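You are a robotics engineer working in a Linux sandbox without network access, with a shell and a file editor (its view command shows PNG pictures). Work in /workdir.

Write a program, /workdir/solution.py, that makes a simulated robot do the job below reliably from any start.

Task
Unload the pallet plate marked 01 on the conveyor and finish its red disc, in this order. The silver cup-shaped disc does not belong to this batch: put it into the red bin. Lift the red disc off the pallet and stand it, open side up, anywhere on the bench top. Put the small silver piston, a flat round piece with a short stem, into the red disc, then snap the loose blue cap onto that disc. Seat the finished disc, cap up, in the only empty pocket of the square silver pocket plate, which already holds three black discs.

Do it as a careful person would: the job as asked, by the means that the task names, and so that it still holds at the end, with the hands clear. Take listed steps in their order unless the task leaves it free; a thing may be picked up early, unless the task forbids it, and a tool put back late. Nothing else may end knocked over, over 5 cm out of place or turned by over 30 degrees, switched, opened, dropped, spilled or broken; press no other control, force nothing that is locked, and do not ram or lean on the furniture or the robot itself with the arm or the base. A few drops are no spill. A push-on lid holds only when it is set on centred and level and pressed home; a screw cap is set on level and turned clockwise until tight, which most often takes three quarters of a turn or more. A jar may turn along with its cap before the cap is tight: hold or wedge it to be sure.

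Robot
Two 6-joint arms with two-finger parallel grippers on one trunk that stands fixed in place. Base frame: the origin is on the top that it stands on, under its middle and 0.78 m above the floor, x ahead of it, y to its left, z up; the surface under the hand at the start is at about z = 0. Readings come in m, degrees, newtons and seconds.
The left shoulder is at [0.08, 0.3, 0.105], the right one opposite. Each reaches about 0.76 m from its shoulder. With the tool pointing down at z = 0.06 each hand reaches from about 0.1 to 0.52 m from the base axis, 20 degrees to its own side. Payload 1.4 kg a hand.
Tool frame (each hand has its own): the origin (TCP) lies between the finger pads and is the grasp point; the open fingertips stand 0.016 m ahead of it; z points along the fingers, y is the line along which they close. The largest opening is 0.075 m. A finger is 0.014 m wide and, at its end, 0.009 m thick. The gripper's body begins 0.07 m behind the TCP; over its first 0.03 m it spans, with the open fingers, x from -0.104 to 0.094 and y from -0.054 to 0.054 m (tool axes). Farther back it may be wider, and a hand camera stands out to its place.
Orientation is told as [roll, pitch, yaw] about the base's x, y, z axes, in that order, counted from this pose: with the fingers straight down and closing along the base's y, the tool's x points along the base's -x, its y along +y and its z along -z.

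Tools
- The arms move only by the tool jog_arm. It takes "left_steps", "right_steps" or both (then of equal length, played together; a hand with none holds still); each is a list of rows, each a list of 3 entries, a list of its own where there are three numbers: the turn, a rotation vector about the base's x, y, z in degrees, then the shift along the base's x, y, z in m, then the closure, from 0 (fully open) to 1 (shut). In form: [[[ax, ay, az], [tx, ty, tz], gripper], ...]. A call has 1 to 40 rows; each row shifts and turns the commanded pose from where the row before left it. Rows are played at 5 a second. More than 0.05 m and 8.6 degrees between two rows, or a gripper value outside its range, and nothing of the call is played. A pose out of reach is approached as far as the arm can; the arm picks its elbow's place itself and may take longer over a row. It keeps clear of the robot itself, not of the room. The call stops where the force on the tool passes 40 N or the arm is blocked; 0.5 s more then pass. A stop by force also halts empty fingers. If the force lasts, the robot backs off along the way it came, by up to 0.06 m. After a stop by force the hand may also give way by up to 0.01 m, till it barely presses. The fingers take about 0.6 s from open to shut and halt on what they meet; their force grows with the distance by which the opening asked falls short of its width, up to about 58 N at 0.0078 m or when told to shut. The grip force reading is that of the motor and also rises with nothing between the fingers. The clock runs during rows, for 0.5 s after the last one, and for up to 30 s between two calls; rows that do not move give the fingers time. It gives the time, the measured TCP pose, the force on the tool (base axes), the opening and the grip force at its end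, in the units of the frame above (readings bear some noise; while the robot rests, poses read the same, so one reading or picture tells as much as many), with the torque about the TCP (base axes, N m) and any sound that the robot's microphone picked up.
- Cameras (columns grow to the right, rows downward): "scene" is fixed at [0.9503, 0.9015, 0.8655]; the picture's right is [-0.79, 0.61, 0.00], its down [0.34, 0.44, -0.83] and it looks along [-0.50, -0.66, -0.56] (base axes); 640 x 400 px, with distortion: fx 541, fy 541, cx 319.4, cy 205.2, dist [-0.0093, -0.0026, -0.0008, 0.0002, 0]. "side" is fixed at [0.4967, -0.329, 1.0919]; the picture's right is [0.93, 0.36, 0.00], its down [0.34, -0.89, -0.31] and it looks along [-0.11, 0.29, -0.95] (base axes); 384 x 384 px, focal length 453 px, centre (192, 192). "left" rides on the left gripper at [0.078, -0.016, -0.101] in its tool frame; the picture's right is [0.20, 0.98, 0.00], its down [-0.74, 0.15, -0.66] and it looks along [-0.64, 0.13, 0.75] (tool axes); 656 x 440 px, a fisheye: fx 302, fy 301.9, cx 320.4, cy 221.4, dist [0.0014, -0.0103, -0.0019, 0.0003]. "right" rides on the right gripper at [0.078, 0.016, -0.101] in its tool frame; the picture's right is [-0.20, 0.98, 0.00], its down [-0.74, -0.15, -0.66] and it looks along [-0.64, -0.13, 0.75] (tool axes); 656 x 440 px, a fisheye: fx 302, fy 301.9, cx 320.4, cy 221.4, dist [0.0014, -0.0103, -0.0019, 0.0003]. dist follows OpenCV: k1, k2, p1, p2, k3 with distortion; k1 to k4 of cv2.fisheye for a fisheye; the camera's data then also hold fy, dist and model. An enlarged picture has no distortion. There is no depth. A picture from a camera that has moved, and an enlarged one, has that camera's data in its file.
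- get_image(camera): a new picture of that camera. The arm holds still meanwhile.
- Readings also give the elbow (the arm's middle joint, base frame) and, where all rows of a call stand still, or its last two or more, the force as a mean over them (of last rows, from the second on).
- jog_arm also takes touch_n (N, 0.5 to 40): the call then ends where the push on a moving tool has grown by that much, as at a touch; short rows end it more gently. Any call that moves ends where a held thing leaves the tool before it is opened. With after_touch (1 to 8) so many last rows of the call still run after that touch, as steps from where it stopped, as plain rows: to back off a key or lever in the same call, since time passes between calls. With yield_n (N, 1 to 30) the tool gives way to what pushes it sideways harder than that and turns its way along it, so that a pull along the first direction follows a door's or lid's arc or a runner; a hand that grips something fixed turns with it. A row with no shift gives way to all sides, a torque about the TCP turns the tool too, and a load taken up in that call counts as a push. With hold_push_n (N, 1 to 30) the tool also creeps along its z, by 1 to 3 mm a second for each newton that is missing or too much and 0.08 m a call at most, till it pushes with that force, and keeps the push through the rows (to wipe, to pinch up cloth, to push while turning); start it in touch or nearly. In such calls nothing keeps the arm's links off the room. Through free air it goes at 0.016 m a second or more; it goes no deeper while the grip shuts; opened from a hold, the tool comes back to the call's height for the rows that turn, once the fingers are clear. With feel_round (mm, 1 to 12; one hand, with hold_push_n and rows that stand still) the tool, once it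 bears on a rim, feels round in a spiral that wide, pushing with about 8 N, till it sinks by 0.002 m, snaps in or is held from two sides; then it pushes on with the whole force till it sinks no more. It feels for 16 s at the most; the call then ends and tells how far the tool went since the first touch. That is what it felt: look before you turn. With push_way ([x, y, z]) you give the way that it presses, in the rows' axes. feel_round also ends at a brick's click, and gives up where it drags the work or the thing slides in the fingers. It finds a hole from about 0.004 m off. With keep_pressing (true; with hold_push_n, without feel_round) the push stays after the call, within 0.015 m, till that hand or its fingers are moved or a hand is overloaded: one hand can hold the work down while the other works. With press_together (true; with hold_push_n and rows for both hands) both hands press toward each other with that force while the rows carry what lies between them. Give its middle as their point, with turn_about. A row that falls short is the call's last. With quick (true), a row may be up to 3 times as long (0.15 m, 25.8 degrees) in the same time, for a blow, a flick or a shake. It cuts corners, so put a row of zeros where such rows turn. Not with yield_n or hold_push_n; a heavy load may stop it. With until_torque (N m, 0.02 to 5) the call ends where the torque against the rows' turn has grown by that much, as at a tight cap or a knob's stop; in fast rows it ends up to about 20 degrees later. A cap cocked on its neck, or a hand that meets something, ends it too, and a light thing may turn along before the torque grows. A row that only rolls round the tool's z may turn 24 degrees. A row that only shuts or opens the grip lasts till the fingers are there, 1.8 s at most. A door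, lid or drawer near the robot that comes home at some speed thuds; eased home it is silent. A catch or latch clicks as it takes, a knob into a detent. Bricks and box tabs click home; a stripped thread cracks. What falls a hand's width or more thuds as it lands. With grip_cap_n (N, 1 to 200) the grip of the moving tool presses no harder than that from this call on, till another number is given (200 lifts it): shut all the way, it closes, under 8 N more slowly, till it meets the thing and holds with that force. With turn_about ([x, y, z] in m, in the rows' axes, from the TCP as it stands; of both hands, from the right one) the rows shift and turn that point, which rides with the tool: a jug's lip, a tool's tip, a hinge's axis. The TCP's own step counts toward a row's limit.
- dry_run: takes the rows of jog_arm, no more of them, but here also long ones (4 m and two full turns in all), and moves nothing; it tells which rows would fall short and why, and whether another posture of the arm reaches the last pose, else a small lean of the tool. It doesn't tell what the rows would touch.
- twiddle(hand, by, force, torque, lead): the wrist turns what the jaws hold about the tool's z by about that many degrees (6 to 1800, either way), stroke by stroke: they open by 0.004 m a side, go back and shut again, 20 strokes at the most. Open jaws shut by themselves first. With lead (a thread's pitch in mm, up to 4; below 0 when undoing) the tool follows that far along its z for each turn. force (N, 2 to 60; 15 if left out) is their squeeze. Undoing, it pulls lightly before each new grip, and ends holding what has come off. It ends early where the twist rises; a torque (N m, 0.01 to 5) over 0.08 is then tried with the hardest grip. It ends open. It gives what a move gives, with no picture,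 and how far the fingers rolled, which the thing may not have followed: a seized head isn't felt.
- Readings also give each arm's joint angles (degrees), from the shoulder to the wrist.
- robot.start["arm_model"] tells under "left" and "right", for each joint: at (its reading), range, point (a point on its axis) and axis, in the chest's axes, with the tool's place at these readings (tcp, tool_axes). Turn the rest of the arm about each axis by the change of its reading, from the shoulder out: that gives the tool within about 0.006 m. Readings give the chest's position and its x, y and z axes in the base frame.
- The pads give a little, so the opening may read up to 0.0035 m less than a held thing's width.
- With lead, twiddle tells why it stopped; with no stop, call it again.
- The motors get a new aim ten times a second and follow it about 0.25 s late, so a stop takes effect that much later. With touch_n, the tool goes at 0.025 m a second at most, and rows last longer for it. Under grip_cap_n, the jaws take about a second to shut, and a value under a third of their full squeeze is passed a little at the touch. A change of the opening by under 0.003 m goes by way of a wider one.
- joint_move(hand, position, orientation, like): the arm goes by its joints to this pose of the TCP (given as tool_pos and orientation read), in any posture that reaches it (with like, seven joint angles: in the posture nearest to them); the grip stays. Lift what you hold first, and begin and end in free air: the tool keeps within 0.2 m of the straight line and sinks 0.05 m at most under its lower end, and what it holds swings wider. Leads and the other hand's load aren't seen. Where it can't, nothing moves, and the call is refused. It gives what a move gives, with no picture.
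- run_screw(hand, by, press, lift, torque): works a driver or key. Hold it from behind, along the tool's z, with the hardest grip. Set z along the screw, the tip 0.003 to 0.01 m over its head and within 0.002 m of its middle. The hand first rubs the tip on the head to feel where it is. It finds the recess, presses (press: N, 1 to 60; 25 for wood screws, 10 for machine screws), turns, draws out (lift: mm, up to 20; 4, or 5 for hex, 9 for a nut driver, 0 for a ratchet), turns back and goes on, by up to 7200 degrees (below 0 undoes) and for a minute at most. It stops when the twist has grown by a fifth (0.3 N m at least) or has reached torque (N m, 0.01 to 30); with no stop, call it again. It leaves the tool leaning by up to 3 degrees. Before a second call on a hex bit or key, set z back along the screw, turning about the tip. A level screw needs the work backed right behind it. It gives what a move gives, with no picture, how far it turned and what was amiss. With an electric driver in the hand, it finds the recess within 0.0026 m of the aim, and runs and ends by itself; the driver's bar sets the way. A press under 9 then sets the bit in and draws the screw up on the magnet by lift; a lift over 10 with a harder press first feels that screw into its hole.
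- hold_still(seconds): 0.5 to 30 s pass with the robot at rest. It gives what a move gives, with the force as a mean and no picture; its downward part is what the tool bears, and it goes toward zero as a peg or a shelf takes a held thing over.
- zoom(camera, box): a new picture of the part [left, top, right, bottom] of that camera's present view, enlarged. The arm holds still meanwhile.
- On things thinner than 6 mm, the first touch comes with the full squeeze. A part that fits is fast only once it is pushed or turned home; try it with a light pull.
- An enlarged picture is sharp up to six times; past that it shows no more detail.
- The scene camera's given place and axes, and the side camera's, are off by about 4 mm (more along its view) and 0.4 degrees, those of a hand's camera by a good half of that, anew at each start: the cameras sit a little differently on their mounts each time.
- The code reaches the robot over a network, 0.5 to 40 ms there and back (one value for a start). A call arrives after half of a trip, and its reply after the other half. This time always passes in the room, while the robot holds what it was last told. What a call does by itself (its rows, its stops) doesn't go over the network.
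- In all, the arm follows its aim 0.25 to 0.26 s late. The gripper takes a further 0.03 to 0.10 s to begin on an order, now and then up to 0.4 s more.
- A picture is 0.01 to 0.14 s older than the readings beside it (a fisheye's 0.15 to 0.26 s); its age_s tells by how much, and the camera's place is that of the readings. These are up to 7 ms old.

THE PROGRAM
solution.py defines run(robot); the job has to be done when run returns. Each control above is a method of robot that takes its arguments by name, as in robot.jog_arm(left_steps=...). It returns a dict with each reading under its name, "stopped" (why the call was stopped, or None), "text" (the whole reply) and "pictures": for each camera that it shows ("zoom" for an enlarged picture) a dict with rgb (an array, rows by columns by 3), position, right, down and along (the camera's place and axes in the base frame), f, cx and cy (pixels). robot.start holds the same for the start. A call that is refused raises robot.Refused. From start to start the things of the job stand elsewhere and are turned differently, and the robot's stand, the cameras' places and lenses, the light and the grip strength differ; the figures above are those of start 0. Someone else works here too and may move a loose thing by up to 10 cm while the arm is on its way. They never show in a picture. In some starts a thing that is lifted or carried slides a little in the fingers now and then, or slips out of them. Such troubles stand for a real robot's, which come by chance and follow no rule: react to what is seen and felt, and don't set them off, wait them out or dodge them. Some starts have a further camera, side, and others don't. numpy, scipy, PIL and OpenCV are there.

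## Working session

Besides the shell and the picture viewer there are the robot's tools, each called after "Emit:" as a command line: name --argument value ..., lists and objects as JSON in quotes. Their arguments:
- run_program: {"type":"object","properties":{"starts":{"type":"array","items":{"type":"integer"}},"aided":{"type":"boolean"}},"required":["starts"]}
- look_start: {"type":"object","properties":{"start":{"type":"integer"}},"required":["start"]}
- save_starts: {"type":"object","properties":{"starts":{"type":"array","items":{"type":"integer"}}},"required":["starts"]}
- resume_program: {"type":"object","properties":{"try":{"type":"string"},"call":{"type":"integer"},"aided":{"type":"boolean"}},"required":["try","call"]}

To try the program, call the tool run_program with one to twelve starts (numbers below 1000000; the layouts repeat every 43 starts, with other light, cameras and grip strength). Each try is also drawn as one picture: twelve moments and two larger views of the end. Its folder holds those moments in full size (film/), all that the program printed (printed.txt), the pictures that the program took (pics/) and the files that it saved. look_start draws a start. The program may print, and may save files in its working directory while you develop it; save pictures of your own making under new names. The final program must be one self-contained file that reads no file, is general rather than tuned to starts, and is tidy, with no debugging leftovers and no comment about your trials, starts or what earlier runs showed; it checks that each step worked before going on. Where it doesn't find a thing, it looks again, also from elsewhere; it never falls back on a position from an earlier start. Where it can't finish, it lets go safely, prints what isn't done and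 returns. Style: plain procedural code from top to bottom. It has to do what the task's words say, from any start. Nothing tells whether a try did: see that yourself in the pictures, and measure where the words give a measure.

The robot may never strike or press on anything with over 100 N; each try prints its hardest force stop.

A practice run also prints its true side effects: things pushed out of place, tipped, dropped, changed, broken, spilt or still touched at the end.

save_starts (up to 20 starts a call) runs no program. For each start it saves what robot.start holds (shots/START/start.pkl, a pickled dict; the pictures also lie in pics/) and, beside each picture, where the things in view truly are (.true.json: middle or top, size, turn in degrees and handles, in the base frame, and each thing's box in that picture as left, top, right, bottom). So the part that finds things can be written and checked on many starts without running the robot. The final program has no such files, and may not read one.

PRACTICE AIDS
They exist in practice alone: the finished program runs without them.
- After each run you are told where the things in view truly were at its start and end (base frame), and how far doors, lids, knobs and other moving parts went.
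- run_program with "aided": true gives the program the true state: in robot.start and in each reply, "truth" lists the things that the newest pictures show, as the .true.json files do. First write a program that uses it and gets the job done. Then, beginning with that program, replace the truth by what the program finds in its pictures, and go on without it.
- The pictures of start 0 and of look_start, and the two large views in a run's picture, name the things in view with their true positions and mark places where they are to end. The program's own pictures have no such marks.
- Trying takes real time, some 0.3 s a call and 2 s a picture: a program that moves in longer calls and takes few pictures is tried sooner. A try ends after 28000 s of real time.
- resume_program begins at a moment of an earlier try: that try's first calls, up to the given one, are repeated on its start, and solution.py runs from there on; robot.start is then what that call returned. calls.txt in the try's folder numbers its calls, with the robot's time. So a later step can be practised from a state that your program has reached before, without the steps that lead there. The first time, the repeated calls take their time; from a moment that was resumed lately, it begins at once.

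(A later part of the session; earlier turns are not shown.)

Emit:
run_program --starts '[110,111,112,114,115,116,118,119,120,121,122,123]' --aided true

```text
start 110: the program ran to its end; ended at 822 s after 455 calls; force stops 0; side effects: none; picture: runs/050_start110/film.png
truly, at the start (base frame, m): disc middle [0.564, -0.065, 0.161], turned 0.0 degrees; rejects bin middle [0.343, -0.265, 0.025], turned -52.0 degrees; disc middle [0.564, 0.061, 0.161], turned 0.0 degrees; work bench top [0.225, 0.35, 0.0], turned 0.0 degrees; piston middle [0.301, 0.234, 0.008], turned -63.0 degrees; silver plate second pocket top [0.463, 0.073, 0.008], turned 0.0 degrees; conveyor stop button middle [0.432, 0.349, 0.06], slid to -0.0 (shut 0.0, open 0.004); emergency stop middle [0.49, 0.349, 0.081], slid to 0.0 (shut 0.0, open 0.008); conveyor start button middle [0.432, 0.388, 0.06], slid to -0.0 (shut 0.0, open 0.004); belt speed dial middle [0.441, 0.435, 0.064], turned to 0.0 degrees (shut -45.0, open 45.0); destination switch middle [0.443, 0.503, 0.064], turned to -45.0 degrees (shut -45.0, open 45.0); cap middle [0.366, -0.12, 0.004], turned 0.0 degrees; main switch middle [0.496, 0.503, 0.064], turned to 90.0 degrees (shut 0.0, open 90.0); parts scale middle [0.588, -0.4, 0.009], turned 0.0 degrees; disc tray middle [0.265, 0.5, 0.008], turned 0.0 degrees; cap middle [0.529, 0.073, 0.031], turned 0.0 degrees
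truly, at the end (base frame, m): disc middle [0.564, -0.065, 0.161], turned 0.0 degrees; rejects bin middle [0.343, -0.265, 0.025], turned -52.0 degrees; disc middle [0.564, 0.061, 0.161], turned 0.0 degrees; work bench top [0.225, 0.35, 0.0], turned 0.0 degrees; piston middle [0.301, 0.234, 0.008], turned -63.0 degrees; silver plate second pocket top [0.463, 0.073, 0.008], turned 0.0 degrees; disc tray middle [0.265, 0.5, 0.008], turned 0.0 degrees; belt speed dial middle [0.441, 0.435, 0.064], turned to 0.0 degrees (shut -45.0, open 45.0); conveyor start button middle [0.432, 0.388, 0.06], slid to -0.0 (shut 0.0, open 0.004); destination switch middle [0.443, 0.503, 0.064], turned to -45.0 degrees (shut -45.0, open 45.0); conveyor stop button middle [0.432, 0.349, 0.06], slid to -0.0 (shut 0.0, open 0.004); pallet gate middle [0.471, 0.6, 0.135], slid to 0.0 (shut 0.0, open 0.024); emergency stop middle [0.49, 0.349, 0.081], slid to 0.0 (shut 0.0, open 0.008); main switch middle [0.496, 0.503, 0.064], turned to 90.0 degrees (shut 0.0, open 90.0); measure button middle [0.336, 0.71, 0.027], slid to -0.0 (shut 0.0, open 0.004); cap middle [0.366, -0.12, 0.004], turned 0.0 degrees
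truly, parts that move: conveyor stop button slides from 0 (shut) to 4 (open) mm: -0 at the start, -0 to -0 on the way, -0 at the end; emergency stop slides from 0 (shut) to 8 (open) mm: 0 at the start, 0 to 0 on the way, 0 at the end; conveyor start button slides from 0 (shut) to 4 (open) mm: -0 at the start, -0 to -0 on the way, -0 at the end; belt speed dial turns from -45 (shut) to 45 (open) degrees: 0 at the start, 0 to 0 on the way, 0 at the end; destination switch turns from -45 (shut) to 45 (open) degrees: -45 at the start, -45 to -45 on the way, -45 at the end; main switch turns from 0 (shut) to 90 (open) degrees: 90 at the start, 90 to 90 on the way, 90 at the end; parts scale tare button slides from 0 (shut) to 2 (open) mm: -0 at the start, -0 to -0 on the way, -0 at the end; pallet gate slides from 0 (shut) to 24 (open) mm: 0 at the start, 0 to 0 on the way, 0 at the end
Not done: put the silver disc into the red bin
Not done: stand the red disc on the bench
Not done: put the piston into the red disc
Not done: snap the loose cap onto the red disc
Not done: seat the finished disc in the empty pocket

start 111: the program ran to its end; ended at 458 s after 350 calls; force stops 0; side effects: none; picture: runs/050_start111/film.png
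truly, at the start (base frame, m): disc middle [0.564, -0.015, 0.161], turned 0.0 degrees; rejects bin middle [0.318, -0.359, 0.025], turned 178.0 degrees; disc middle [0.564, 0.111, 0.161], turned 0.0 degrees; work bench top [0.225, 0.4, 0.0], turned 0.0 degrees; piston middle [0.357, 0.055, 0.008], turned -21.0 degrees; silver plate second pocket top [0.347, -0.021, 0.008], turned 0.0 degrees; conveyor stop button middle [0.432, 0.399, 0.06], slid to -0.0 (shut 0.0, open 0.004); emergency stop middle [0.49, 0.399, 0.081], slid to 0.0 (shut 0.0, open 0.008); conveyor start button middle [0.432, 0.438, 0.06], slid to -0.0 (shut 0.0, open 0.004); belt speed dial middle [0.441, 0.485, 0.064], turned to 0.0 degrees (shut -45.0, open 45.0); cap middle [0.25, -0.214, 0.004], turned 0.0 degrees; parts scale middle [0.588, -0.35, 0.009], turned 0.0 degrees; disc middle [0.413, -0.087, 0.019], turned 0.0 degrees; disc middle [0.347, -0.087, 0.019], turned 0.0 degrees; destination switch middle [0.443, 0.553, 0.064], turned to -45.0 degrees (shut -45.0, open 45.0); pocket plate middle [0.38, -0.054, 0.008], turned 0.0 degrees
truly, at the end (base frame, m): disc middle [0.305, -0.354, 0.016], turned -40.0 degrees; rejects bin middle [0.318, -0.359, 0.025], turned 178.0 degrees; disc middle [0.346, -0.021, 0.021], turned -71.0 degrees; work bench top [0.225, 0.4, 0.0], turned 0.0 degrees; piston middle [0.346, -0.021, 0.021], turned -83.0 degrees; silver plate second pocket top [0.347, -0.021, 0.008], turned 0.0 degrees; disc tray middle [0.265, 0.55, 0.008], turned 0.0 degrees; conveyor start button middle [0.432, 0.438, 0.06], slid to -0.0 (shut 0.0, open 0.004); conveyor stop button middle [0.432, 0.399, 0.06], slid to -0.0 (shut 0.0, open 0.004); belt speed dial middle [0.441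, 0.485, 0.064], turned to 0.0 degrees (shut -45.0, open 45.0); destination switch middle [0.443, 0.553, 0.064], turned to -45.0 degrees (shut -45.0, open 45.0); emergency stop middle [0.49, 0.399, 0.081], slid to 0.0 (shut 0.0, open 0.008); main switch middle [0.496, 0.553, 0.064], turned to 90.0 degrees (shut 0.0, open 90.0); pallet gate middle [0.471, 0.65, 0.135], slid to 0.0 (shut 0.0, open 0.024); measure button middle [0.336, 0.76, 0.027], slid to -0.0 (shut 0.0, open 0.004); disc middle [0.347, -0.087, 0.019], turned 0.0 degrees
truly, parts that move: conveyor stop button slides from 0 (shut) to 4 (open) mm: -0 at the start, -0 to -0 on the way, -0 at the end; emergency stop slides from 0 (shut) to 8 (open) mm: 0 at the start, 0 to 0 on the way, 0 at the end; conveyor start button slides from 0 (shut) to 4 (open) mm: -0 at the start, -0 to -0 on the way, -0 at the end; belt speed dial turns from -45 (shut) to 45 (open) degrees: 0 at the start, 0 to 0 on the way, 0 at the end; destination switch turns from -45 (shut) to 45 (open) degrees: -45 at the start, -45 to -45 on the way, -45 at the end; parts scale tare button slides from 0 (shut) to 2 (open) mm: -0 at the start, -0 to -0 on the way, -0 at the end; main switch turns from 0 (shut) to 90 (open) degrees: 90 at the start, 90 to 90 on the way, 90 at the end; pallet gate slides from 0 (shut) to 24 (open) mm: 0 at the start, 0 to 0 on the way, 0 at the end

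start 112: the program ran to its end; ended at 1401 s after 839 calls; force stops 0; side effects: none; picture: runs/050_start112/film.png
truly, at the start (base frame, m): disc middle [0.564, -0.065, 0.161], turned 0.0 degrees; rejects bin middle [0.465, -0.227, 0.025], turned -169.0 degrees; disc middle [0.564, 0.061, 0.161], turned 0.0 degrees; work bench top [0.225, 0.35, 0.0], turned 0.0 degrees; piston middle [0.278, 0.121, 0.008], turned 153.0 degrees; silver plate second pocket top [0.347, 0.041, 0.008], turned 0.0 degrees; conveyor stop button middle [0.432, 0.349, 0.06], slid to -0.0 (shut 0.0, open 0.004); emergency stop middle [0.49, 0.349, 0.081], slid to 0.0 (shut 0.0, open 0.008); conveyor start button middle [0.432, 0.388, 0.06], slid to -0.0 (shut 0.0, open 0.004); belt speed dial middle [0.441, 0.435, 0.064], turned to 0.0 degrees (shut -45.0, open 45.0); destination switch middle [0.443, 0.503, 0.064], turned to -45.0 degrees (shut -45.0, open 45.0); main switch middle [0.496, 0.503, 0.064], turned to 90.0 degrees (shut 0.0, open 90.0); cap middle [0.25, -0.152, 0.004], turned 0.0 degrees; parts scale middle [0.588, -0.4, 0.009], turned 0.0 degrees; disc tray middle [0.265, 0.5, 0.008], turned 0.0 degrees; cap middle [0.413, 0.041, 0.031], turned 0.0 degrees
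truly, at the end (base frame, m): disc middle [0.459, -0.231, 0.016], turned 62.0 degrees; rejects bin middle [0.465, -0.229, 0.025], turned -169.0 degrees; disc middle [0.346, 0.042, 0.021], turned -87.0 degrees; work bench top [0.225, 0.35, 0.0], turned 0.0 degrees; piston middle [0.346, 0.042, 0.021], turned 92.0 degrees; silver plate second pocket top [0.347, 0.041, 0.008], turned 0.0 degrees; disc tray middle [0.265, 0.5, 0.008], turned 0.0 degrees; conveyor stop button middle [0.432, 0.349, 0.06], slid to -0.0 (shut 0.0, open 0.004); pallet gate middle [0.471, 0.6, 0.135], slid to 0.0 (shut 0.0, open 0.024); emergency stop middle [0.49, 0.349, 0.081], slid to 0.0 (shut 0.0, open 0.008); main switch middle [0.496, 0.503, 0.064], turned to 90.0 degrees (shut 0.0, open 90.0); parts scale middle [0.588, -0.4, 0.009], turned 0.0 degrees; cap middle [0.346, 0.042, 0.033], turned -148.0 degrees
truly, parts that move: conveyor stop button slides from 0 (shut) to 4 (open) mm: -0 at the start, -0 to -0 on the way, -0 at the end; emergency stop slides from 0 (shut) to 8 (open) mm: 0 at the start, 0 to 0 on the way, 0 at the end; conveyor start button slides from 0 (shut) to 4 (open) mm: -0 at the start, -0 to -0 on the way, -0 at the end; belt speed dial turns from -45 (shut) to 45 (open) degrees: 0 at the start, 0 to 0 on the way, 0 at the end; destination switch turns from -45 (shut) to 45 (open) degrees: -45 at the start, -45 to -45 on the way, -45 at the end; main switch turns from 0 (shut) to 90 (open) degrees: 90 at the start, 90 to 90 on the way, 90 at the end; pallet gate slides from 0 (shut) to 24 (open) mm: 0 at the start, 0 to 0 on the way, 0 at the end; measure button slides from 0 (shut) to 4 (open) mm: -0 at the start, -0 to -0 on the way, -0 at the end

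start 114: the program ran to its end; ended at 286 s after 197 calls; force stops 0; side effects: none; picture: runs/050_start114/film.png
truly, at the start (base frame, m): disc middle [0.564, -0.015, 0.161], turned 0.0 degrees; rejects bin middle [0.405, -0.27, 0.025], turned 131.0 degrees; disc middle [0.564, 0.111, 0.161], turned 0.0 degrees; work bench top [0.225, 0.4, 0.0], turned 0.0 degrees; piston middle [0.318, 0.094, 0.008], turned 139.0 degrees; silver plate second pocket top [0.347, 0.021, 0.008], turned 0.0 degrees; conveyor stop button middle [0.432, 0.399, 0.06], slid to -0.0 (shut 0.0, open 0.004); emergency stop middle [0.49, 0.399, 0.081], slid to 0.0 (shut 0.0, open 0.008); conveyor start button middle [0.432, 0.438, 0.06], slid to -0.0 (shut 0.0, open 0.004); belt speed dial middle [0.441, 0.485, 0.064], turned to 0.0 degrees (shut -45.0, open 45.0); parts scale middle [0.588, -0.35, 0.009], turned 0.0 degrees; cap middle [0.25, -0.172, 0.004], turned 0.0 degrees; destination switch middle [0.443, 0.553, 0.064], turned to -45.0 degrees (shut -45.0, open 45.0); disc middle [0.413, -0.045, 0.019], turned 0.0 degrees; disc middle [0.347, -0.045, 0.019], turned 0.0 degrees; main switch middle [0.496, 0.553, 0.064], turned to 90.0 degrees (shut 0.0, open 90.0)
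truly, at the end (base frame, m): disc middle [0.392, -0.261, 0.016], turned -49.0 degrees; rejects bin middle [0.405, -0.27, 0.025], turned 131.0 degrees; disc middle [0.347, 0.022, 0.021], turned -33.0 degrees; work bench top [0.225, 0.4, 0.0], turned 0.0 degrees; piston middle [0.347, 0.022, 0.021], turned -153.0 degrees; silver plate second pocket top [0.347, 0.021, 0.008], turned 0.0 degrees; disc tray middle [0.265, 0.55, 0.008], turned 0.0 degrees; conveyor start button middle [0.432, 0.438, 0.06], slid to -0.0 (shut 0.0, open 0.004); conveyor stop button middle [0.432, 0.399, 0.06], slid to -0.0 (shut 0.0, open 0.004); belt speed dial middle [0.441, 0.485, 0.064], turned to 0.0 degrees (shut -45.0, open 45.0); destination switch middle [0.443, 0.553, 0.064], turned to -45.0 degrees (shut -45.0, open 45.0); emergency stop middle [0.49, 0.399, 0.081], slid to 0.0 (shut 0.0, open 0.008); main switch middle [0.496, 0.553, 0.064], turned to 90.0 degrees (shut 0.0, open 90.0); pallet gate middle [0.471, 0.65, 0.135], slid to 0.0 (shut 0.0, open 0.024); parts scale middle [0.588, -0.35, 0.009], turned 0.0 degrees; disc middle [0.347, -0.045, 0.019], turned 0.0 degrees
truly, parts that move: conveyor stop button slides from 0 (shut) to 4 (open) mm: -0 at the start, -0 to -0 on the way, -0 at the end; emergency stop slides from 0 (shut) to 8 (open) mm: 0 at the start, 0 to 0 on the way, 0 at the end; conveyor start button slides from 0 (shut) to 4 (open) mm: -0 at the start, -0 to -0 on the way, -0 at the end; belt speed dial turns from -45 (shut) to 45 (open) degrees: 0 at the start, 0 to 0 on the way, 0 at the end; destination switch turns from -45 (shut) to 45 (open) degrees: -45 at the start, -45 to -45 on the way, -45 at the end; main switch turns from 0 (shut) to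 90 (open) degrees: 90 at the start, 90 to 90 on the way, 90 at the end; parts scale tare button slides from 0 (shut) to 2 (open) mm: -0 at the start, -0 to -0 on the way, -0 at the end; pallet gate slides from 0 (shut) to 24 (open) mm: 0 at the start, 0 to 0 on the way, 0 at the end

start 115: the program ran to its end; ended at 358 s after 228 calls; force stops 0; side effects: none; picture: runs/050_start115/film.png
truly, at the start (base frame, m): disc middle [0.564, -0.065, 0.161], turned 0.0 degrees; rejects bin middle [0.419, -0.251, 0.025], turned 105.0 degrees; disc middle [0.564, 0.061, 0.161], turned 0.0 degrees; work bench top [0.225, 0.35, 0.0], turned 0.0 degrees; piston middle [0.426, 0.139, 0.008], turned -43.0 degrees; silver plate second pocket top [0.514, 0.073, 0.008], turned 0.0 degrees; conveyor stop button middle [0.432, 0.349, 0.06], slid to -0.0 (shut 0.0, open 0.004); emergency stop middle [0.49, 0.349, 0.081], slid to 0.0 (shut 0.0, open 0.008); conveyor start button middle [0.432, 0.388, 0.06], slid to -0.0 (shut 0.0, open 0.004); belt speed dial middle [0.441, 0.435, 0.064], turned to 0.0 degrees (shut -45.0, open 45.0); cap middle [0.417, -0.12, 0.004], turned 0.0 degrees; destination switch middle [0.443, 0.503, 0.064], turned to -45.0 degrees (shut -45.0, open 45.0); main switch middle [0.496, 0.503, 0.064], turned to 90.0 degrees (shut 0.0, open 90.0); parts scale middle [0.588, -0.4, 0.009], turned 0.0 degrees; disc tray middle [0.265, 0.5, 0.008], turned 0.0 degrees; cap middle [0.58, 0.073, 0.031], turned 0.0 degrees
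truly, at the end (base frame, m): disc middle [0.407, -0.252, 0.016], turned -17.0 degrees; rejects bin middle [0.419, -0.251, 0.025], turned 105.0 degrees; disc middle [0.513, 0.074, 0.021], turned 63.0 degrees; work bench top [0.225, 0.35, 0.0], turned 0.0 degrees; piston middle [0.512, 0.073, 0.021], turned 3.0 degrees; silver plate second pocket top [0.514, 0.073, 0.008], turned 0.0 degrees; disc tray middle [0.265, 0.5, 0.008], turned 0.0 degrees; conveyor stop button middle [0.432, 0.349, 0.06], slid to -0.0 (shut 0.0, open 0.004); emergency stop middle [0.49, 0.349, 0.081], slid to 0.0 (shut 0.0, open 0.008); parts scale middle [0.588, -0.4, 0.009], turned 0.0 degrees; parts scale tare button middle [0.64, -0.462, 0.019], slid to -0.0 (shut 0.0, open 0.002)
truly, parts that move: conveyor stop button slides from 0 (shut) to 4 (open) mm: -0 at the start, -0 to -0 on the way, -0 at the end; emergency stop slides from 0 (shut) to 8 (open) mm: 0 at the start, 0 to 0 on the way, 0 at the end; conveyor start button slides from 0 (shut) to 4 (open) mm: -0 at the start, -0 to -0 on the way, -0 at the end; belt speed dial turns from -45 (shut) to 45 (open) degrees: 0 at the start, 0 to 0 on the way, 0 at the end; destination switch turns from -45 (shut) to 45 (open) degrees: -45 at the start, -45 to -45 on the way, -45 at the end; main switch turns from 0 (shut) to 90 (open) degrees: 90 at the start, 90 to 90 on the way, 90 at the end; parts scale tare button slides from 0 (shut) to 2 (open) mm: -0 at the start, -0 to -0 on the way, -0 at the end; pallet gate slides from 0 (shut) to 24 (open) mm: 0 at the start, 0 to 0 on the way, 0 at the end

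start 116: the program ran to its end; ended at 283 s after 198 calls; force stops 0; side effects: none; picture: runs/050_start116/film.png
truly, at the start (base frame, m): disc middle [0.564, -0.065, 0.161], turned 0.0 degrees; rejects bin middle [0.299, -0.34, 0.025], turned 73.0 degrees; disc middle [0.564, 0.061, 0.161], turned 0.0 degrees; work bench top [0.225, 0.35, 0.0], turned 0.0 degrees; piston middle [0.355, 0.267, 0.008], turned 67.0 degrees; silver plate second pocket top [0.347, 0.022, 0.008], turned 0.0 degrees; conveyor stop button middle [0.432, 0.349, 0.06], slid to -0.0 (shut 0.0, open 0.004); emergency stop middle [0.49, 0.349, 0.081], slid to 0.0 (shut 0.0, open 0.008); conveyor start button middle [0.432, 0.388, 0.06], slid to -0.0 (shut 0.0, open 0.004); belt speed dial middle [0.441, 0.435, 0.064], turned to 0.0 degrees (shut -45.0, open 45.0); destination switch middle [0.443, 0.503, 0.064], turned to -45.0 degrees (shut -45.0, open 45.0); cap middle [0.25, -0.171, 0.004], turned 0.0 degrees; main switch middle [0.496, 0.503, 0.064], turned to 90.0 degrees (shut 0.0, open 90.0); parts scale middle [0.588, -0.4, 0.009], turned 0.0 degrees; disc tray middle [0.265, 0.5, 0.008], turned 0.0 degrees; disc middle [0.413, -0.044, 0.019], turned 0.0 degrees
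truly, at the end (base frame, m): disc middle [0.286, -0.336, 0.016], turned -50.0 degrees; rejects bin middle [0.299, -0.34, 0.025], turned 73.0 degrees; disc middle [0.346, 0.023, 0.021], turned 41.0 degrees; work bench top [0.225, 0.35, 0.0], turned 0.0 degrees; piston middle [0.346, 0.023, 0.021], turned 58.0 degrees; silver plate second pocket top [0.347, 0.022, 0.008], turned 0.0 degrees; disc tray middle [0.265, 0.5, 0.008], turned 0.0 degrees; belt speed dial middle [0.441, 0.435, 0.064], turned to 0.0 degrees (shut -45.0, open 45.0); conveyor start button middle [0.432, 0.388, 0.06], slid to -0.0 (shut 0.0, open 0.004); conveyor stop button middle [0.432, 0.349, 0.06], slid to -0.0 (shut 0.0, open 0.004); emergency stop middle [0.49, 0.349, 0.081], slid to 0.0 (shut 0.0, open 0.008); parts scale middle [0.588, -0.4, 0.009], turned 0.0 degrees; parts scale tare button middle [0.64, -0.462, 0.019], slid to -0.0 (shut 0.0, open 0.002)
truly, parts that move: conveyor stop button slides from 0 (shut) to 4 (open) mm: -0 at the start, -0 to -0 on the way, -0 at the end; emergency stop slides from 0 (shut) to 8 (open) mm: 0 at the start, 0 to 0 on the way, 0 at the end; conveyor start button slides from 0 (shut) to 4 (open) mm: -0 at the start, -0 to -0 on the way, -0 at the end; belt speed dial turns from -45 (shut) to 45 (open) degrees: 0 at the start, 0 to 0 on the way, 0 at the end; destination switch turns from -45 (shut) to 45 (open) degrees: -45 at the start, -45 to -45 on the way, -45 at the end; main switch turns from 0 (shut) to 90 (open) degrees: 90 at the start, 90 to 90 on the way, 90 at the end; pallet gate slides from 0 (shut) to 24 (open) mm: 0 at the start, 0 to 0 on the way, 0 at the end; measure button slides from 0 (shut) to 4 (open) mm: -0 at the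 start, -0 to -0 on the way, -0 at the end

start 118: the program ran to its end; ended at 357 s after 241 calls; force stops 0; side effects: none; picture: runs/050_start118/film.png
truly, at the start (base frame, m): disc middle [0.564, -0.015, 0.161], turned 0.0 degrees; rejects bin middle [0.472, -0.187, 0.025], turned 12.0 degrees; disc middle [0.564, 0.111, 0.161], turned 0.0 degrees; work bench top [0.225, 0.4, 0.0], turned 0.0 degrees; piston middle [0.386, 0.242, 0.008], turned -141.0 degrees; silver plate second pocket top [0.517, 0.123, 0.008], turned 0.0 degrees; conveyor stop button middle [0.432, 0.399, 0.06], slid to -0.0 (shut 0.0, open 0.004); emergency stop middle [0.49, 0.399, 0.081], slid to 0.0 (shut 0.0, open 0.008); conveyor start button middle [0.432, 0.438, 0.06], slid to -0.0 (shut 0.0, open 0.004); belt speed dial middle [0.441, 0.485, 0.064], turned to 0.0 degrees (shut -45.0, open 45.0); parts scale middle [0.588, -0.35, 0.009], turned 0.0 degrees; cap middle [0.42, -0.07, 0.004], turned 0.0 degrees; destination switch middle [0.443, 0.553, 0.064], turned to -45.0 degrees (shut -45.0, open 45.0); cap middle [0.583, 0.123, 0.031], turned 0.0 degrees; disc middle [0.583, 0.123, 0.019], turned 0.0 degrees; main switch middle [0.496, 0.553, 0.064], turned to 90.0 degrees (shut 0.0, open 90.0)
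truly, at the end (base frame, m): disc middle [0.459, -0.187, 0.016], turned -13.0 degrees; rejects bin middle [0.472, -0.186, 0.025], turned 12.0 degrees; disc middle [0.513, 0.124, 0.021], turned -2.0 degrees; work bench top [0.225, 0.4, 0.0], turned 0.0 degrees; piston middle [0.513, 0.125, 0.021], turned -78.0 degrees; silver plate second pocket top [0.515, 0.124, 0.008], turned 0.0 degrees; disc tray middle [0.265, 0.55, 0.008], turned 0.0 degrees; conveyor start button middle [0.432, 0.438, 0.06], slid to -0.0 (shut 0.0, open 0.004); conveyor stop button middle [0.432, 0.399, 0.06], slid to -0.0 (shut 0.0, open 0.004); belt speed dial middle [0.441, 0.485, 0.064], turned to 0.0 degrees (shut -45.0, open 45.0); destination switch middle [0.443, 0.553, 0.064], turned to -45.0 degrees (shut -45.0, open 45.0); emergency stop middle [0.49, 0.399, 0.081], slid to 0.0 (shut 0.0, open 0.008); main switch middle [0.496, 0.553, 0.064], turned to 90.0 degrees (shut 0.0, open 90.0); pallet gate middle [0.471, 0.65, 0.135], slid to 0.0 (shut 0.0, open 0.024); measure button middle [0.336, 0.76, 0.027], slid to -0.0 (shut 0.0, open 0.004); parts scale middle [0.588, -0.35, 0.009], turned 0.0 degrees
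truly, parts that move: conveyor stop button slides from 0 (shut) to 4 (open) mm: -0 at the start, -0 to -0 on the way, -0 at the end; emergency stop slides from 0 (shut) to 8 (open) mm: 0 at the start, 0 to 0 on the way, 0 at the end; conveyor start button slides from 0 (shut) to 4 (open) mm: -0 at the start, -0 to -0 on the way, -0 at the end; belt speed dial turns from -45 (shut) to 45 (open) degrees: 0 at the start, 0 to 0 on the way, 0 at the end; destination switch turns from -45 (shut) to 45 (open) degrees: -45 at the start, -45 to -45 on the way, -45 at the end; main switch turns from 0 (shut) to 90 (open) degrees: 90 at the start, 90 to 90 on the way, 90 at the end; parts scale tare button slides from 0 (shut) to 2 (open) mm: -0 at the start, -0 to -0 on the way, -0 at the end; pallet gate slides from 0 (shut) to 24 (open) mm: 0 at the start, 0 to 0 on the way, 0 at the end

start 119: the program ran to its end; ended at 430 s after 272 calls; force stops 0; side effects: none; picture: runs/050_start119/film.png
truly, at the start (base frame, m): disc middle [0.564, -0.065, 0.161], turned 0.0 degrees; rejects bin middle [0.243, -0.428, 0.025], turned -59.0 degrees; disc middle [0.564, 0.061, 0.161], turned 0.0 degrees; work bench top [0.225, 0.35, 0.0], turned 0.0 degrees; piston middle [0.401, 0.016, 0.008], turned 140.0 degrees; silver plate second pocket top [0.347, -0.096, 0.008], turned 0.0 degrees; conveyor stop button middle [0.432, 0.349, 0.06], slid to -0.0 (shut 0.0, open 0.004); emergency stop middle [0.49, 0.349, 0.081], slid to 0.0 (shut 0.0, open 0.008); conveyor start button middle [0.432, 0.388, 0.06], slid to -0.0 (shut 0.0, open 0.004); belt speed dial middle [0.441, 0.435, 0.064], turned to 0.0 degrees (shut -45.0, open 45.0); disc middle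 [0.413, -0.162, 0.019], turned 0.0 degrees; disc middle [0.347, -0.162, 0.019], turned 0.0 degrees; cap middle [0.25, -0.289, 0.004], turned 0.0 degrees; pocket plate middle [0.38, -0.129, 0.008], turned 0.0 degrees; destination switch middle [0.443, 0.503, 0.064], turned to -45.0 degrees (shut -45.0, open 45.0); cap middle [0.413, -0.096, 0.031], turned 0.0 degrees
truly, at the end (base frame, m): disc middle [0.241, -0.429, 0.016], turned -23.0 degrees; rejects bin middle [0.243, -0.428, 0.025], turned -59.0 degrees; disc middle [0.345, -0.097, 0.021], turned 8.0 degrees; work bench top [0.225, 0.35, 0.0], turned 0.0 degrees; piston middle [0.345, -0.097, 0.021], turned 134.0 degrees; silver plate second pocket top [0.346, -0.096, 0.008], turned 0.0 degrees; disc tray middle [0.265, 0.5, 0.008], turned 0.0 degrees; belt speed dial middle [0.441, 0.435, 0.064], turned to 0.0 degrees (shut -45.0, open 45.0); conveyor start button middle [0.432, 0.388, 0.06], slid to -0.0 (shut 0.0, open 0.004); destination switch middle [0.443, 0.503, 0.064], turned to -45.0 degrees (shut -45.0, open 45.0); conveyor stop button middle [0.432, 0.349, 0.06], slid to -0.0 (shut 0.0, open 0.004); pallet gate middle [0.471, 0.6, 0.135], slid to 0.0 (shut 0.0, open 0.024); emergency stop middle [0.49, 0.349, 0.081], slid to 0.0 (shut 0.0, open 0.008); main switch middle [0.496, 0.503, 0.064], turned to 90.0 degrees (shut 0.0, open 90.0); measure button middle [0.336, 0.71, 0.027], slid to -0.0 (shut 0.0, open 0.004); disc middle [0.347, -0.162, 0.019], turned 0.0 degrees
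truly, parts that move: conveyor stop button slides from 0 (shut) to 4 (open) mm: -0 at the start, -0 to -0 on the way, -0 at the end; emergency stop slides from 0 (shut) to 8 (open) mm: 0 at the start, 0 to 0 on the way, 0 at the end; conveyor start button slides from 0 (shut) to 4 (open) mm: -0 at the start, -0 to -0 on the way, -0 at the end; belt speed dial turns from -45 (shut) to 45 (open) degrees: 0 at the start, 0 to 0 on the way, 0 at the end; destination switch turns from -45 (shut) to 45 (open) degrees: -45 at the start, -45 to -45 on the way, -45 at the end; main switch turns from 0 (shut) to 90 (open) degrees: 90 at the start, 90 to 90 on the way, 90 at the end; pallet gate slides from 0 (shut) to 24 (open) mm: 0 at the start, 0 to 0 on the way, 0 at the end; measure button slides from 0 (shut) to 4 (open) mm: -0 at the start, -0 to -0 on the way, -0 at the end

start 120: the program ran to its end; ended at 310 s after 210 calls; force stops 0; side effects: none; picture: runs/050_start120/film.png
truly, at the start (base frame, m): disc middle [0.564, -0.065, 0.161], turned 0.0 degrees; rejects bin middle [0.259, -0.41, 0.025], turned -169.0 degrees; disc middle [0.564, 0.061, 0.161], turned 0.0 degrees; work bench top [0.225, 0.35, 0.0], turned 0.0 degrees; piston middle [0.309, 0.063, 0.008], turned 170.0 degrees; silver plate second pocket top [0.347, -0.11, 0.008], turned 0.0 degrees; conveyor stop button middle [0.432, 0.349, 0.06], slid to -0.0 (shut 0.0, open 0.004); conveyor start button middle [0.432, 0.388, 0.06], slid to -0.0 (shut 0.0, open 0.004); emergency stop middle [0.49, 0.349, 0.081], slid to 0.0 (shut 0.0, open 0.008); belt speed dial middle [0.441, 0.435, 0.064], turned to 0.0 degrees (shut -45.0, open 45.0); disc middle [0.413, -0.176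, 0.019], turned 0.0 degrees; disc middle [0.347, -0.176, 0.019], turned 0.0 degrees; cap middle [0.25, -0.303, 0.004], turned 0.0 degrees; pocket plate middle [0.38, -0.143, 0.008], turned 0.0 degrees; cap middle [0.413, -0.11, 0.031], turned 0.0 degrees; destination switch middle [0.443, 0.503, 0.064], turned to -45.0 degrees (shut -45.0, open 45.0)
truly, at the end (base frame, m): disc middle [0.248, -0.411, 0.016], turned -23.0 degrees; rejects bin middle [0.259, -0.41, 0.025], turned -169.0 degrees; disc middle [0.346, -0.11, 0.021], turned -7.0 degrees; work bench top [0.225, 0.35, 0.0], turned 0.0 degrees; piston middle [0.346, -0.11, 0.021], turned 131.0 degrees; silver plate second pocket top [0.347, -0.11, 0.008], turned 0.0 degrees; disc tray middle [0.265, 0.5, 0.008], turned 0.0 degrees; belt speed dial middle [0.441, 0.435, 0.064], turned to 0.0 degrees (shut -45.0, open 45.0); conveyor start button middle [0.432, 0.388, 0.06], slid to -0.0 (shut 0.0, open 0.004); destination switch middle [0.443, 0.503, 0.064], turned to -45.0 degrees (shut -45.0, open 45.0); conveyor stop button middle [0.432, 0.349, 0.06], slid to -0.0 (shut 0.0, open 0.004); pallet gate middle [0.471, 0.6, 0.135], slid to 0.0 (shut 0.0, open 0.024); emergency stop middle [0.49, 0.349, 0.081], slid to 0.0 (shut 0.0, open 0.008); main switch middle [0.496, 0.503, 0.064], turned to 90.0 degrees (shut 0.0, open 90.0); disc middle [0.347, -0.176, 0.019], turned 0.0 degrees; disc middle [0.413, -0.176, 0.019], turned 0.0 degrees
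truly, parts that move: conveyor stop button slides from 0 (shut) to 4 (open) mm: -0 at the start, -0 to -0 on the way, -0 at the end; conveyor start button slides from 0 (shut) to 4 (open) mm: -0 at the start, -0 to -0 on the way, -0 at the end; emergency stop slides from 0 (shut) to 8 (open) mm: 0 at the start, 0 to 0 on the way, 0 at the end; belt speed dial turns from -45 (shut) to 45 (open) degrees: 0 at the start, 0 to 0 on the way, 0 at the end; destination switch turns from -45 (shut) to 45 (open) degrees: -45 at the start, -45 to -45 on the way, -45 at the end; main switch turns from 0 (shut) to 90 (open) degrees: 90 at the start, 90 to 90 on the way, 90 at the end; pallet gate slides from 0 (shut) to 24 (open) mm: 0 at the start, 0 to 0 on the way, 0 at the end; measure button slides from 0 (shut) to 4 (open) mm: -0 at the start, -0 to -0 on the way, -0 at the end

start 121: the program ran to its end; ended at 280 s after 203 calls; force stops 0; side effects: none; picture: runs/050_start121/film.png
truly, at the start (base frame, m): disc middle [0.564, -0.165, 0.161], turned 0.0 degrees; rejects bin middle [0.327, -0.424, 0.025], turned -29.0 degrees; disc middle [0.564, -0.039, 0.161], turned 0.0 degrees; work bench top [0.225, 0.25, 0.0], turned 0.0 degrees; piston middle [0.173, 0.2, 0.008], turned 141.0 degrees; silver plate second pocket top [0.347, 0.014, 0.008], turned 0.0 degrees; conveyor start button middle [0.432, 0.288, 0.06], slid to -0.0 (shut 0.0, open 0.004); belt speed dial middle [0.441, 0.335, 0.064], turned to 0.0 degrees (shut -45.0, open 45.0); conveyor stop button middle [0.432, 0.249, 0.06], slid to -0.0 (shut 0.0, open 0.004); emergency stop middle [0.49, 0.249, 0.081], slid to 0.0 (shut 0.0, open 0.008); destination switch middle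 [0.443, 0.403, 0.064], turned to -45.0 degrees (shut -45.0, open 45.0); main switch middle [0.496, 0.403, 0.064], turned to 90.0 degrees (shut 0.0, open 90.0); disc tray middle [0.265, 0.4, 0.008], turned 0.0 degrees; pallet gate middle [0.471, 0.5, 0.135], slid to 0.0 (shut 0.0, open 0.024); cap middle [0.25, -0.179, 0.004], turned 0.0 degrees; disc middle [0.413, -0.052, 0.019], turned 0.0 degrees
truly, at the end (base frame, m): disc middle [0.315, -0.41, 0.016], turned -54.0 degrees; rejects bin middle [0.327, -0.424, 0.025], turned -30.0 degrees; disc middle [0.346, 0.013, 0.021], turned 23.0 degrees; work bench top [0.225, 0.25, 0.0], turned 0.0 degrees; piston middle [0.346, 0.012, 0.021], turned 113.0 degrees; silver plate second pocket top [0.347, 0.014, 0.008], turned 0.0 degrees; disc tray middle [0.265, 0.4, 0.008], turned 0.0 degrees; destination switch middle [0.443, 0.403, 0.064], turned to -45.0 degrees (shut -45.0, open 45.0); pallet gate middle [0.471, 0.5, 0.135], slid to 0.0 (shut 0.0, open 0.024); measure button middle [0.336, 0.61, 0.027], slid to -0.0 (shut 0.0, open 0.004); belt speed dial middle [0.441, 0.335, 0.064], turned to 0.0 degrees (shut -45.0, open 45.0); conveyor start button middle [0.432, 0.288, 0.06], slid to -0.0 (shut 0.0, open 0.004); main switch middle [0.496, 0.403, 0.064], turned to 90.0 degrees (shut 0.0, open 90.0); conveyor stop button middle [0.432, 0.249, 0.06], slid to -0.0 (shut 0.0, open 0.004); emergency stop middle [0.49, 0.249, 0.081], slid to 0.0 (shut 0.0, open 0.008); press lever middle [0.435, 0.755, 0.32], turned to -0.0 degrees (shut 0.0, open 90.0)
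truly, parts that move: conveyor start button slides from 0 (shut) to 4 (open) mm: -0 at the start, -0 to -0 on the way, -0 at the end; belt speed dial turns from -45 (shut) to 45 (open) degrees: 0 at the start, 0 to 0 on the way, 0 at the end; conveyor stop button slides from 0 (shut) to 4 (open) mm: -0 at the start, -0 to -0 on the way, -0 at the end; emergency stop slides from 0 (shut) to 8 (open) mm: 0 at the start, 0 to 0 on the way, 0 at the end; destination switch turns from -45 (shut) to 45 (open) degrees: -45 at the start, -45 to -45 on the way, -45 at the end; main switch turns from 0 (shut) to 90 (open) degrees: 90 at the start, 90 to 90 on the way, 90 at the end; pallet gate slides from 0 (shut) to 24 (open) mm: 0 at the start, 0 to 0 on the way, 0 at the end; measure button slides from 0 (shut) to 4 (open) mm: -0 at the start, -0 to -0 on the way, -0 at the end

start 122: the program ran to its end; ended at 430 s after 276 calls; force stops 0; side effects: none; picture: runs/050_start122/film.png
truly, at the start (base frame, m): disc middle [0.564, -0.065, 0.161], turned 0.0 degrees; rejects bin middle [0.547, -0.24, 0.025], turned 0.0 degrees; disc middle [0.564, 0.061, 0.161], turned 0.0 degrees; work bench top [0.225, 0.35, 0.0], turned 0.0 degrees; piston middle [0.458, 0.097, 0.008], turned -166.0 degrees; silver plate second pocket top [0.524, 0.073, 0.008], turned 0.0 degrees; conveyor stop button middle [0.432, 0.349, 0.06], slid to -0.0 (shut 0.0, open 0.004); emergency stop middle [0.49, 0.349, 0.081], slid to 0.0 (shut 0.0, open 0.008); conveyor start button middle [0.432, 0.388, 0.06], slid to -0.0 (shut 0.0, open 0.004); belt speed dial middle [0.441, 0.435, 0.064], turned to 0.0 degrees (shut -45.0, open 45.0); destination switch middle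 [0.443, 0.503, 0.064], turned to -45.0 degrees (shut -45.0, open 45.0); cap middle [0.427, -0.12, 0.004], turned 0.0 degrees; main switch middle [0.496, 0.503, 0.064], turned to 90.0 degrees (shut 0.0, open 90.0); parts scale middle [0.588, -0.4, 0.009], turned 0.0 degrees; disc tray middle [0.265, 0.5, 0.008], turned 0.0 degrees; cap middle [0.59, 0.073, 0.031], turned 0.0 degrees
truly, at the end (base frame, m): disc middle [0.536, -0.242, 0.016], turned -33.0 degrees; rejects bin middle [0.547, -0.24, 0.025], turned 0.0 degrees; disc middle [0.524, 0.074, 0.021], turned 54.0 degrees; work bench top [0.225, 0.35, 0.0], turned 0.0 degrees; piston middle [0.524, 0.074, 0.021], turned -97.0 degrees; silver plate second pocket top [0.524, 0.073, 0.008], turned 0.0 degrees; disc tray middle [0.265, 0.5, 0.008], turned 0.0 degrees; belt speed dial middle [0.441, 0.435, 0.064], turned to 0.0 degrees (shut -45.0, open 45.0); conveyor start button middle [0.432, 0.388, 0.06], slid to -0.0 (shut 0.0, open 0.004); conveyor stop button middle [0.432, 0.349, 0.06], slid to -0.0 (shut 0.0, open 0.004); emergency stop middle [0.49, 0.349, 0.081], slid to 0.0 (shut 0.0, open 0.008); measure button middle [0.336, 0.71, 0.027], slid to -0.0 (shut 0.0, open 0.004); parts scale middle [0.588, -0.4, 0.009], turned 0.0 degrees
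truly, parts that move: conveyor stop button slides from 0 (shut) to 4 (open) mm: -0 at the start, -0 to -0 on the way, -0 at the end; emergency stop slides from 0 (shut) to 8 (open) mm: 0 at the start, 0 to 0 on the way, 0 at the end; conveyor start button slides from 0 (shut) to 4 (open) mm: -0 at the start, -0 to -0 on the way, -0 at the end; belt speed dial turns from -45 (shut) to 45 (open) degrees: 0 at the start, 0 to 0 on the way, 0 at the end; destination switch turns from -45 (shut) to 45 (open) degrees: -45 at the start, -45 to -45 on the way, -45 at the end; main switch turns from 0 (shut) to 90 (open) degrees: 90 at the start, 90 to 90 on the way, 90 at the end; pallet gate slides from 0 (shut) to 24 (open) mm: 0 at the start, 0 to 0 on the way, 0 at the end; measure button slides from 0 (shut) to 4 (open) mm: -0 at the start, -0 to -0 on the way, -0 at the end

start 123: the program ran to its end; ended at 297 s after 202 calls; force stops 0; side effects: none; picture: runs/050_start123/film.png
truly, at the start (base frame, m): disc middle [0.564, -0.065, 0.161], turned 0.0 degrees; rejects bin middle [0.405, -0.324, 0.025], turned -36.0 degrees; disc middle [0.564, 0.061, 0.161], turned 0.0 degrees; work bench top [0.225, 0.35, 0.0], turned 0.0 degrees; piston middle [0.226, 0.004, 0.008], turned -123.0 degrees; silver plate second pocket top [0.347, -0.052, 0.008], turned 0.0 degrees; conveyor stop button middle [0.432, 0.349, 0.06], slid to -0.0 (shut 0.0, open 0.004); emergency stop middle [0.49, 0.349, 0.081], slid to 0.0 (shut 0.0, open 0.008); conveyor start button middle [0.432, 0.388, 0.06], slid to -0.0 (shut 0.0, open 0.004); belt speed dial middle [0.441, 0.435, 0.064], turned to 0.0 degrees (shut -45.0, open 45.0); cap middle [0.25, -0.245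, 0.004], turned 0.0 degrees; disc middle [0.413, -0.118, 0.019], turned 0.0 degrees; disc middle [0.347, -0.118, 0.019], turned 0.0 degrees; destination switch middle [0.443, 0.503, 0.064], turned to -45.0 degrees (shut -45.0, open 45.0); main switch middle [0.496, 0.503, 0.064], turned to 90.0 degrees (shut 0.0, open 90.0); pocket plate middle [0.38, -0.085, 0.008], turned 0.0 degrees
truly, at the end (base frame, m): disc middle [0.389, -0.317, 0.016], turned -58.0 degrees; rejects bin middle [0.405, -0.324, 0.025], turned -36.0 degrees; disc middle [0.346, -0.052, 0.021], turned 23.0 degrees; work bench top [0.225, 0.35, 0.0], turned 0.0 degrees; piston middle [0.346, -0.052, 0.021], turned -127.0 degrees; silver plate second pocket top [0.347, -0.052, 0.008], turned 0.0 degrees; disc tray middle [0.265, 0.5, 0.008], turned 0.0 degrees; destination switch middle [0.443, 0.503, 0.064], turned to -45.0 degrees (shut -45.0, open 45.0); conveyor stop button middle [0.432, 0.349, 0.06], slid to -0.0 (shut 0.0, open 0.004); pallet gate middle [0.471, 0.6, 0.135], slid to 0.0 (shut 0.0, open 0.024); emergency stop middle [0.49, 0.349, 0.081], slid to 0.0 (shut 0.0, open 0.008); main switch middle [0.496, 0.503, 0.064], turned to 90.0 degrees (shut 0.0, open 90.0); measure button middle [0.336, 0.71, 0.027], slid to -0.0 (shut 0.0, open 0.004); disc middle [0.347, -0.118, 0.019], turned 0.0 degrees; disc middle [0.413, -0.118, 0.019], turned 0.0 degrees; parts scale middle [0.588, -0.4, 0.009], turned 0.0 degrees
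truly, parts that move: conveyor stop button slides from 0 (shut) to 4 (open) mm: -0 at the start, -0 to -0 on the way, -0 at the end; emergency stop slides from 0 (shut) to 8 (open) mm: 0 at the start, 0 to 0 on the way, 0 at the end; conveyor start button slides from 0 (shut) to 4 (open) mm: -0 at the start, -0 to -0 on the way, -0 at the end; belt speed dial turns from -45 (shut) to 45 (open) degrees: 0 at the start, 0 to 0 on the way, 0 at the end; destination switch turns from -45 (shut) to 45 (open) degrees: -45 at the start, -45 to -45 on the way, -45 at the end; main switch turns from 0 (shut) to 90 (open) degrees: 90 at the start, 90 to 90 on the way, 90 at the end; pallet gate slides from 0 (shut) to 24 (open) mm: 0 at the start, 0 to 0 on the way, 0 at the end; measure button slides from 0 (shut) to 4 (open) mm: -0 at the start, -0 to -0 on the way, -0 at the end
```

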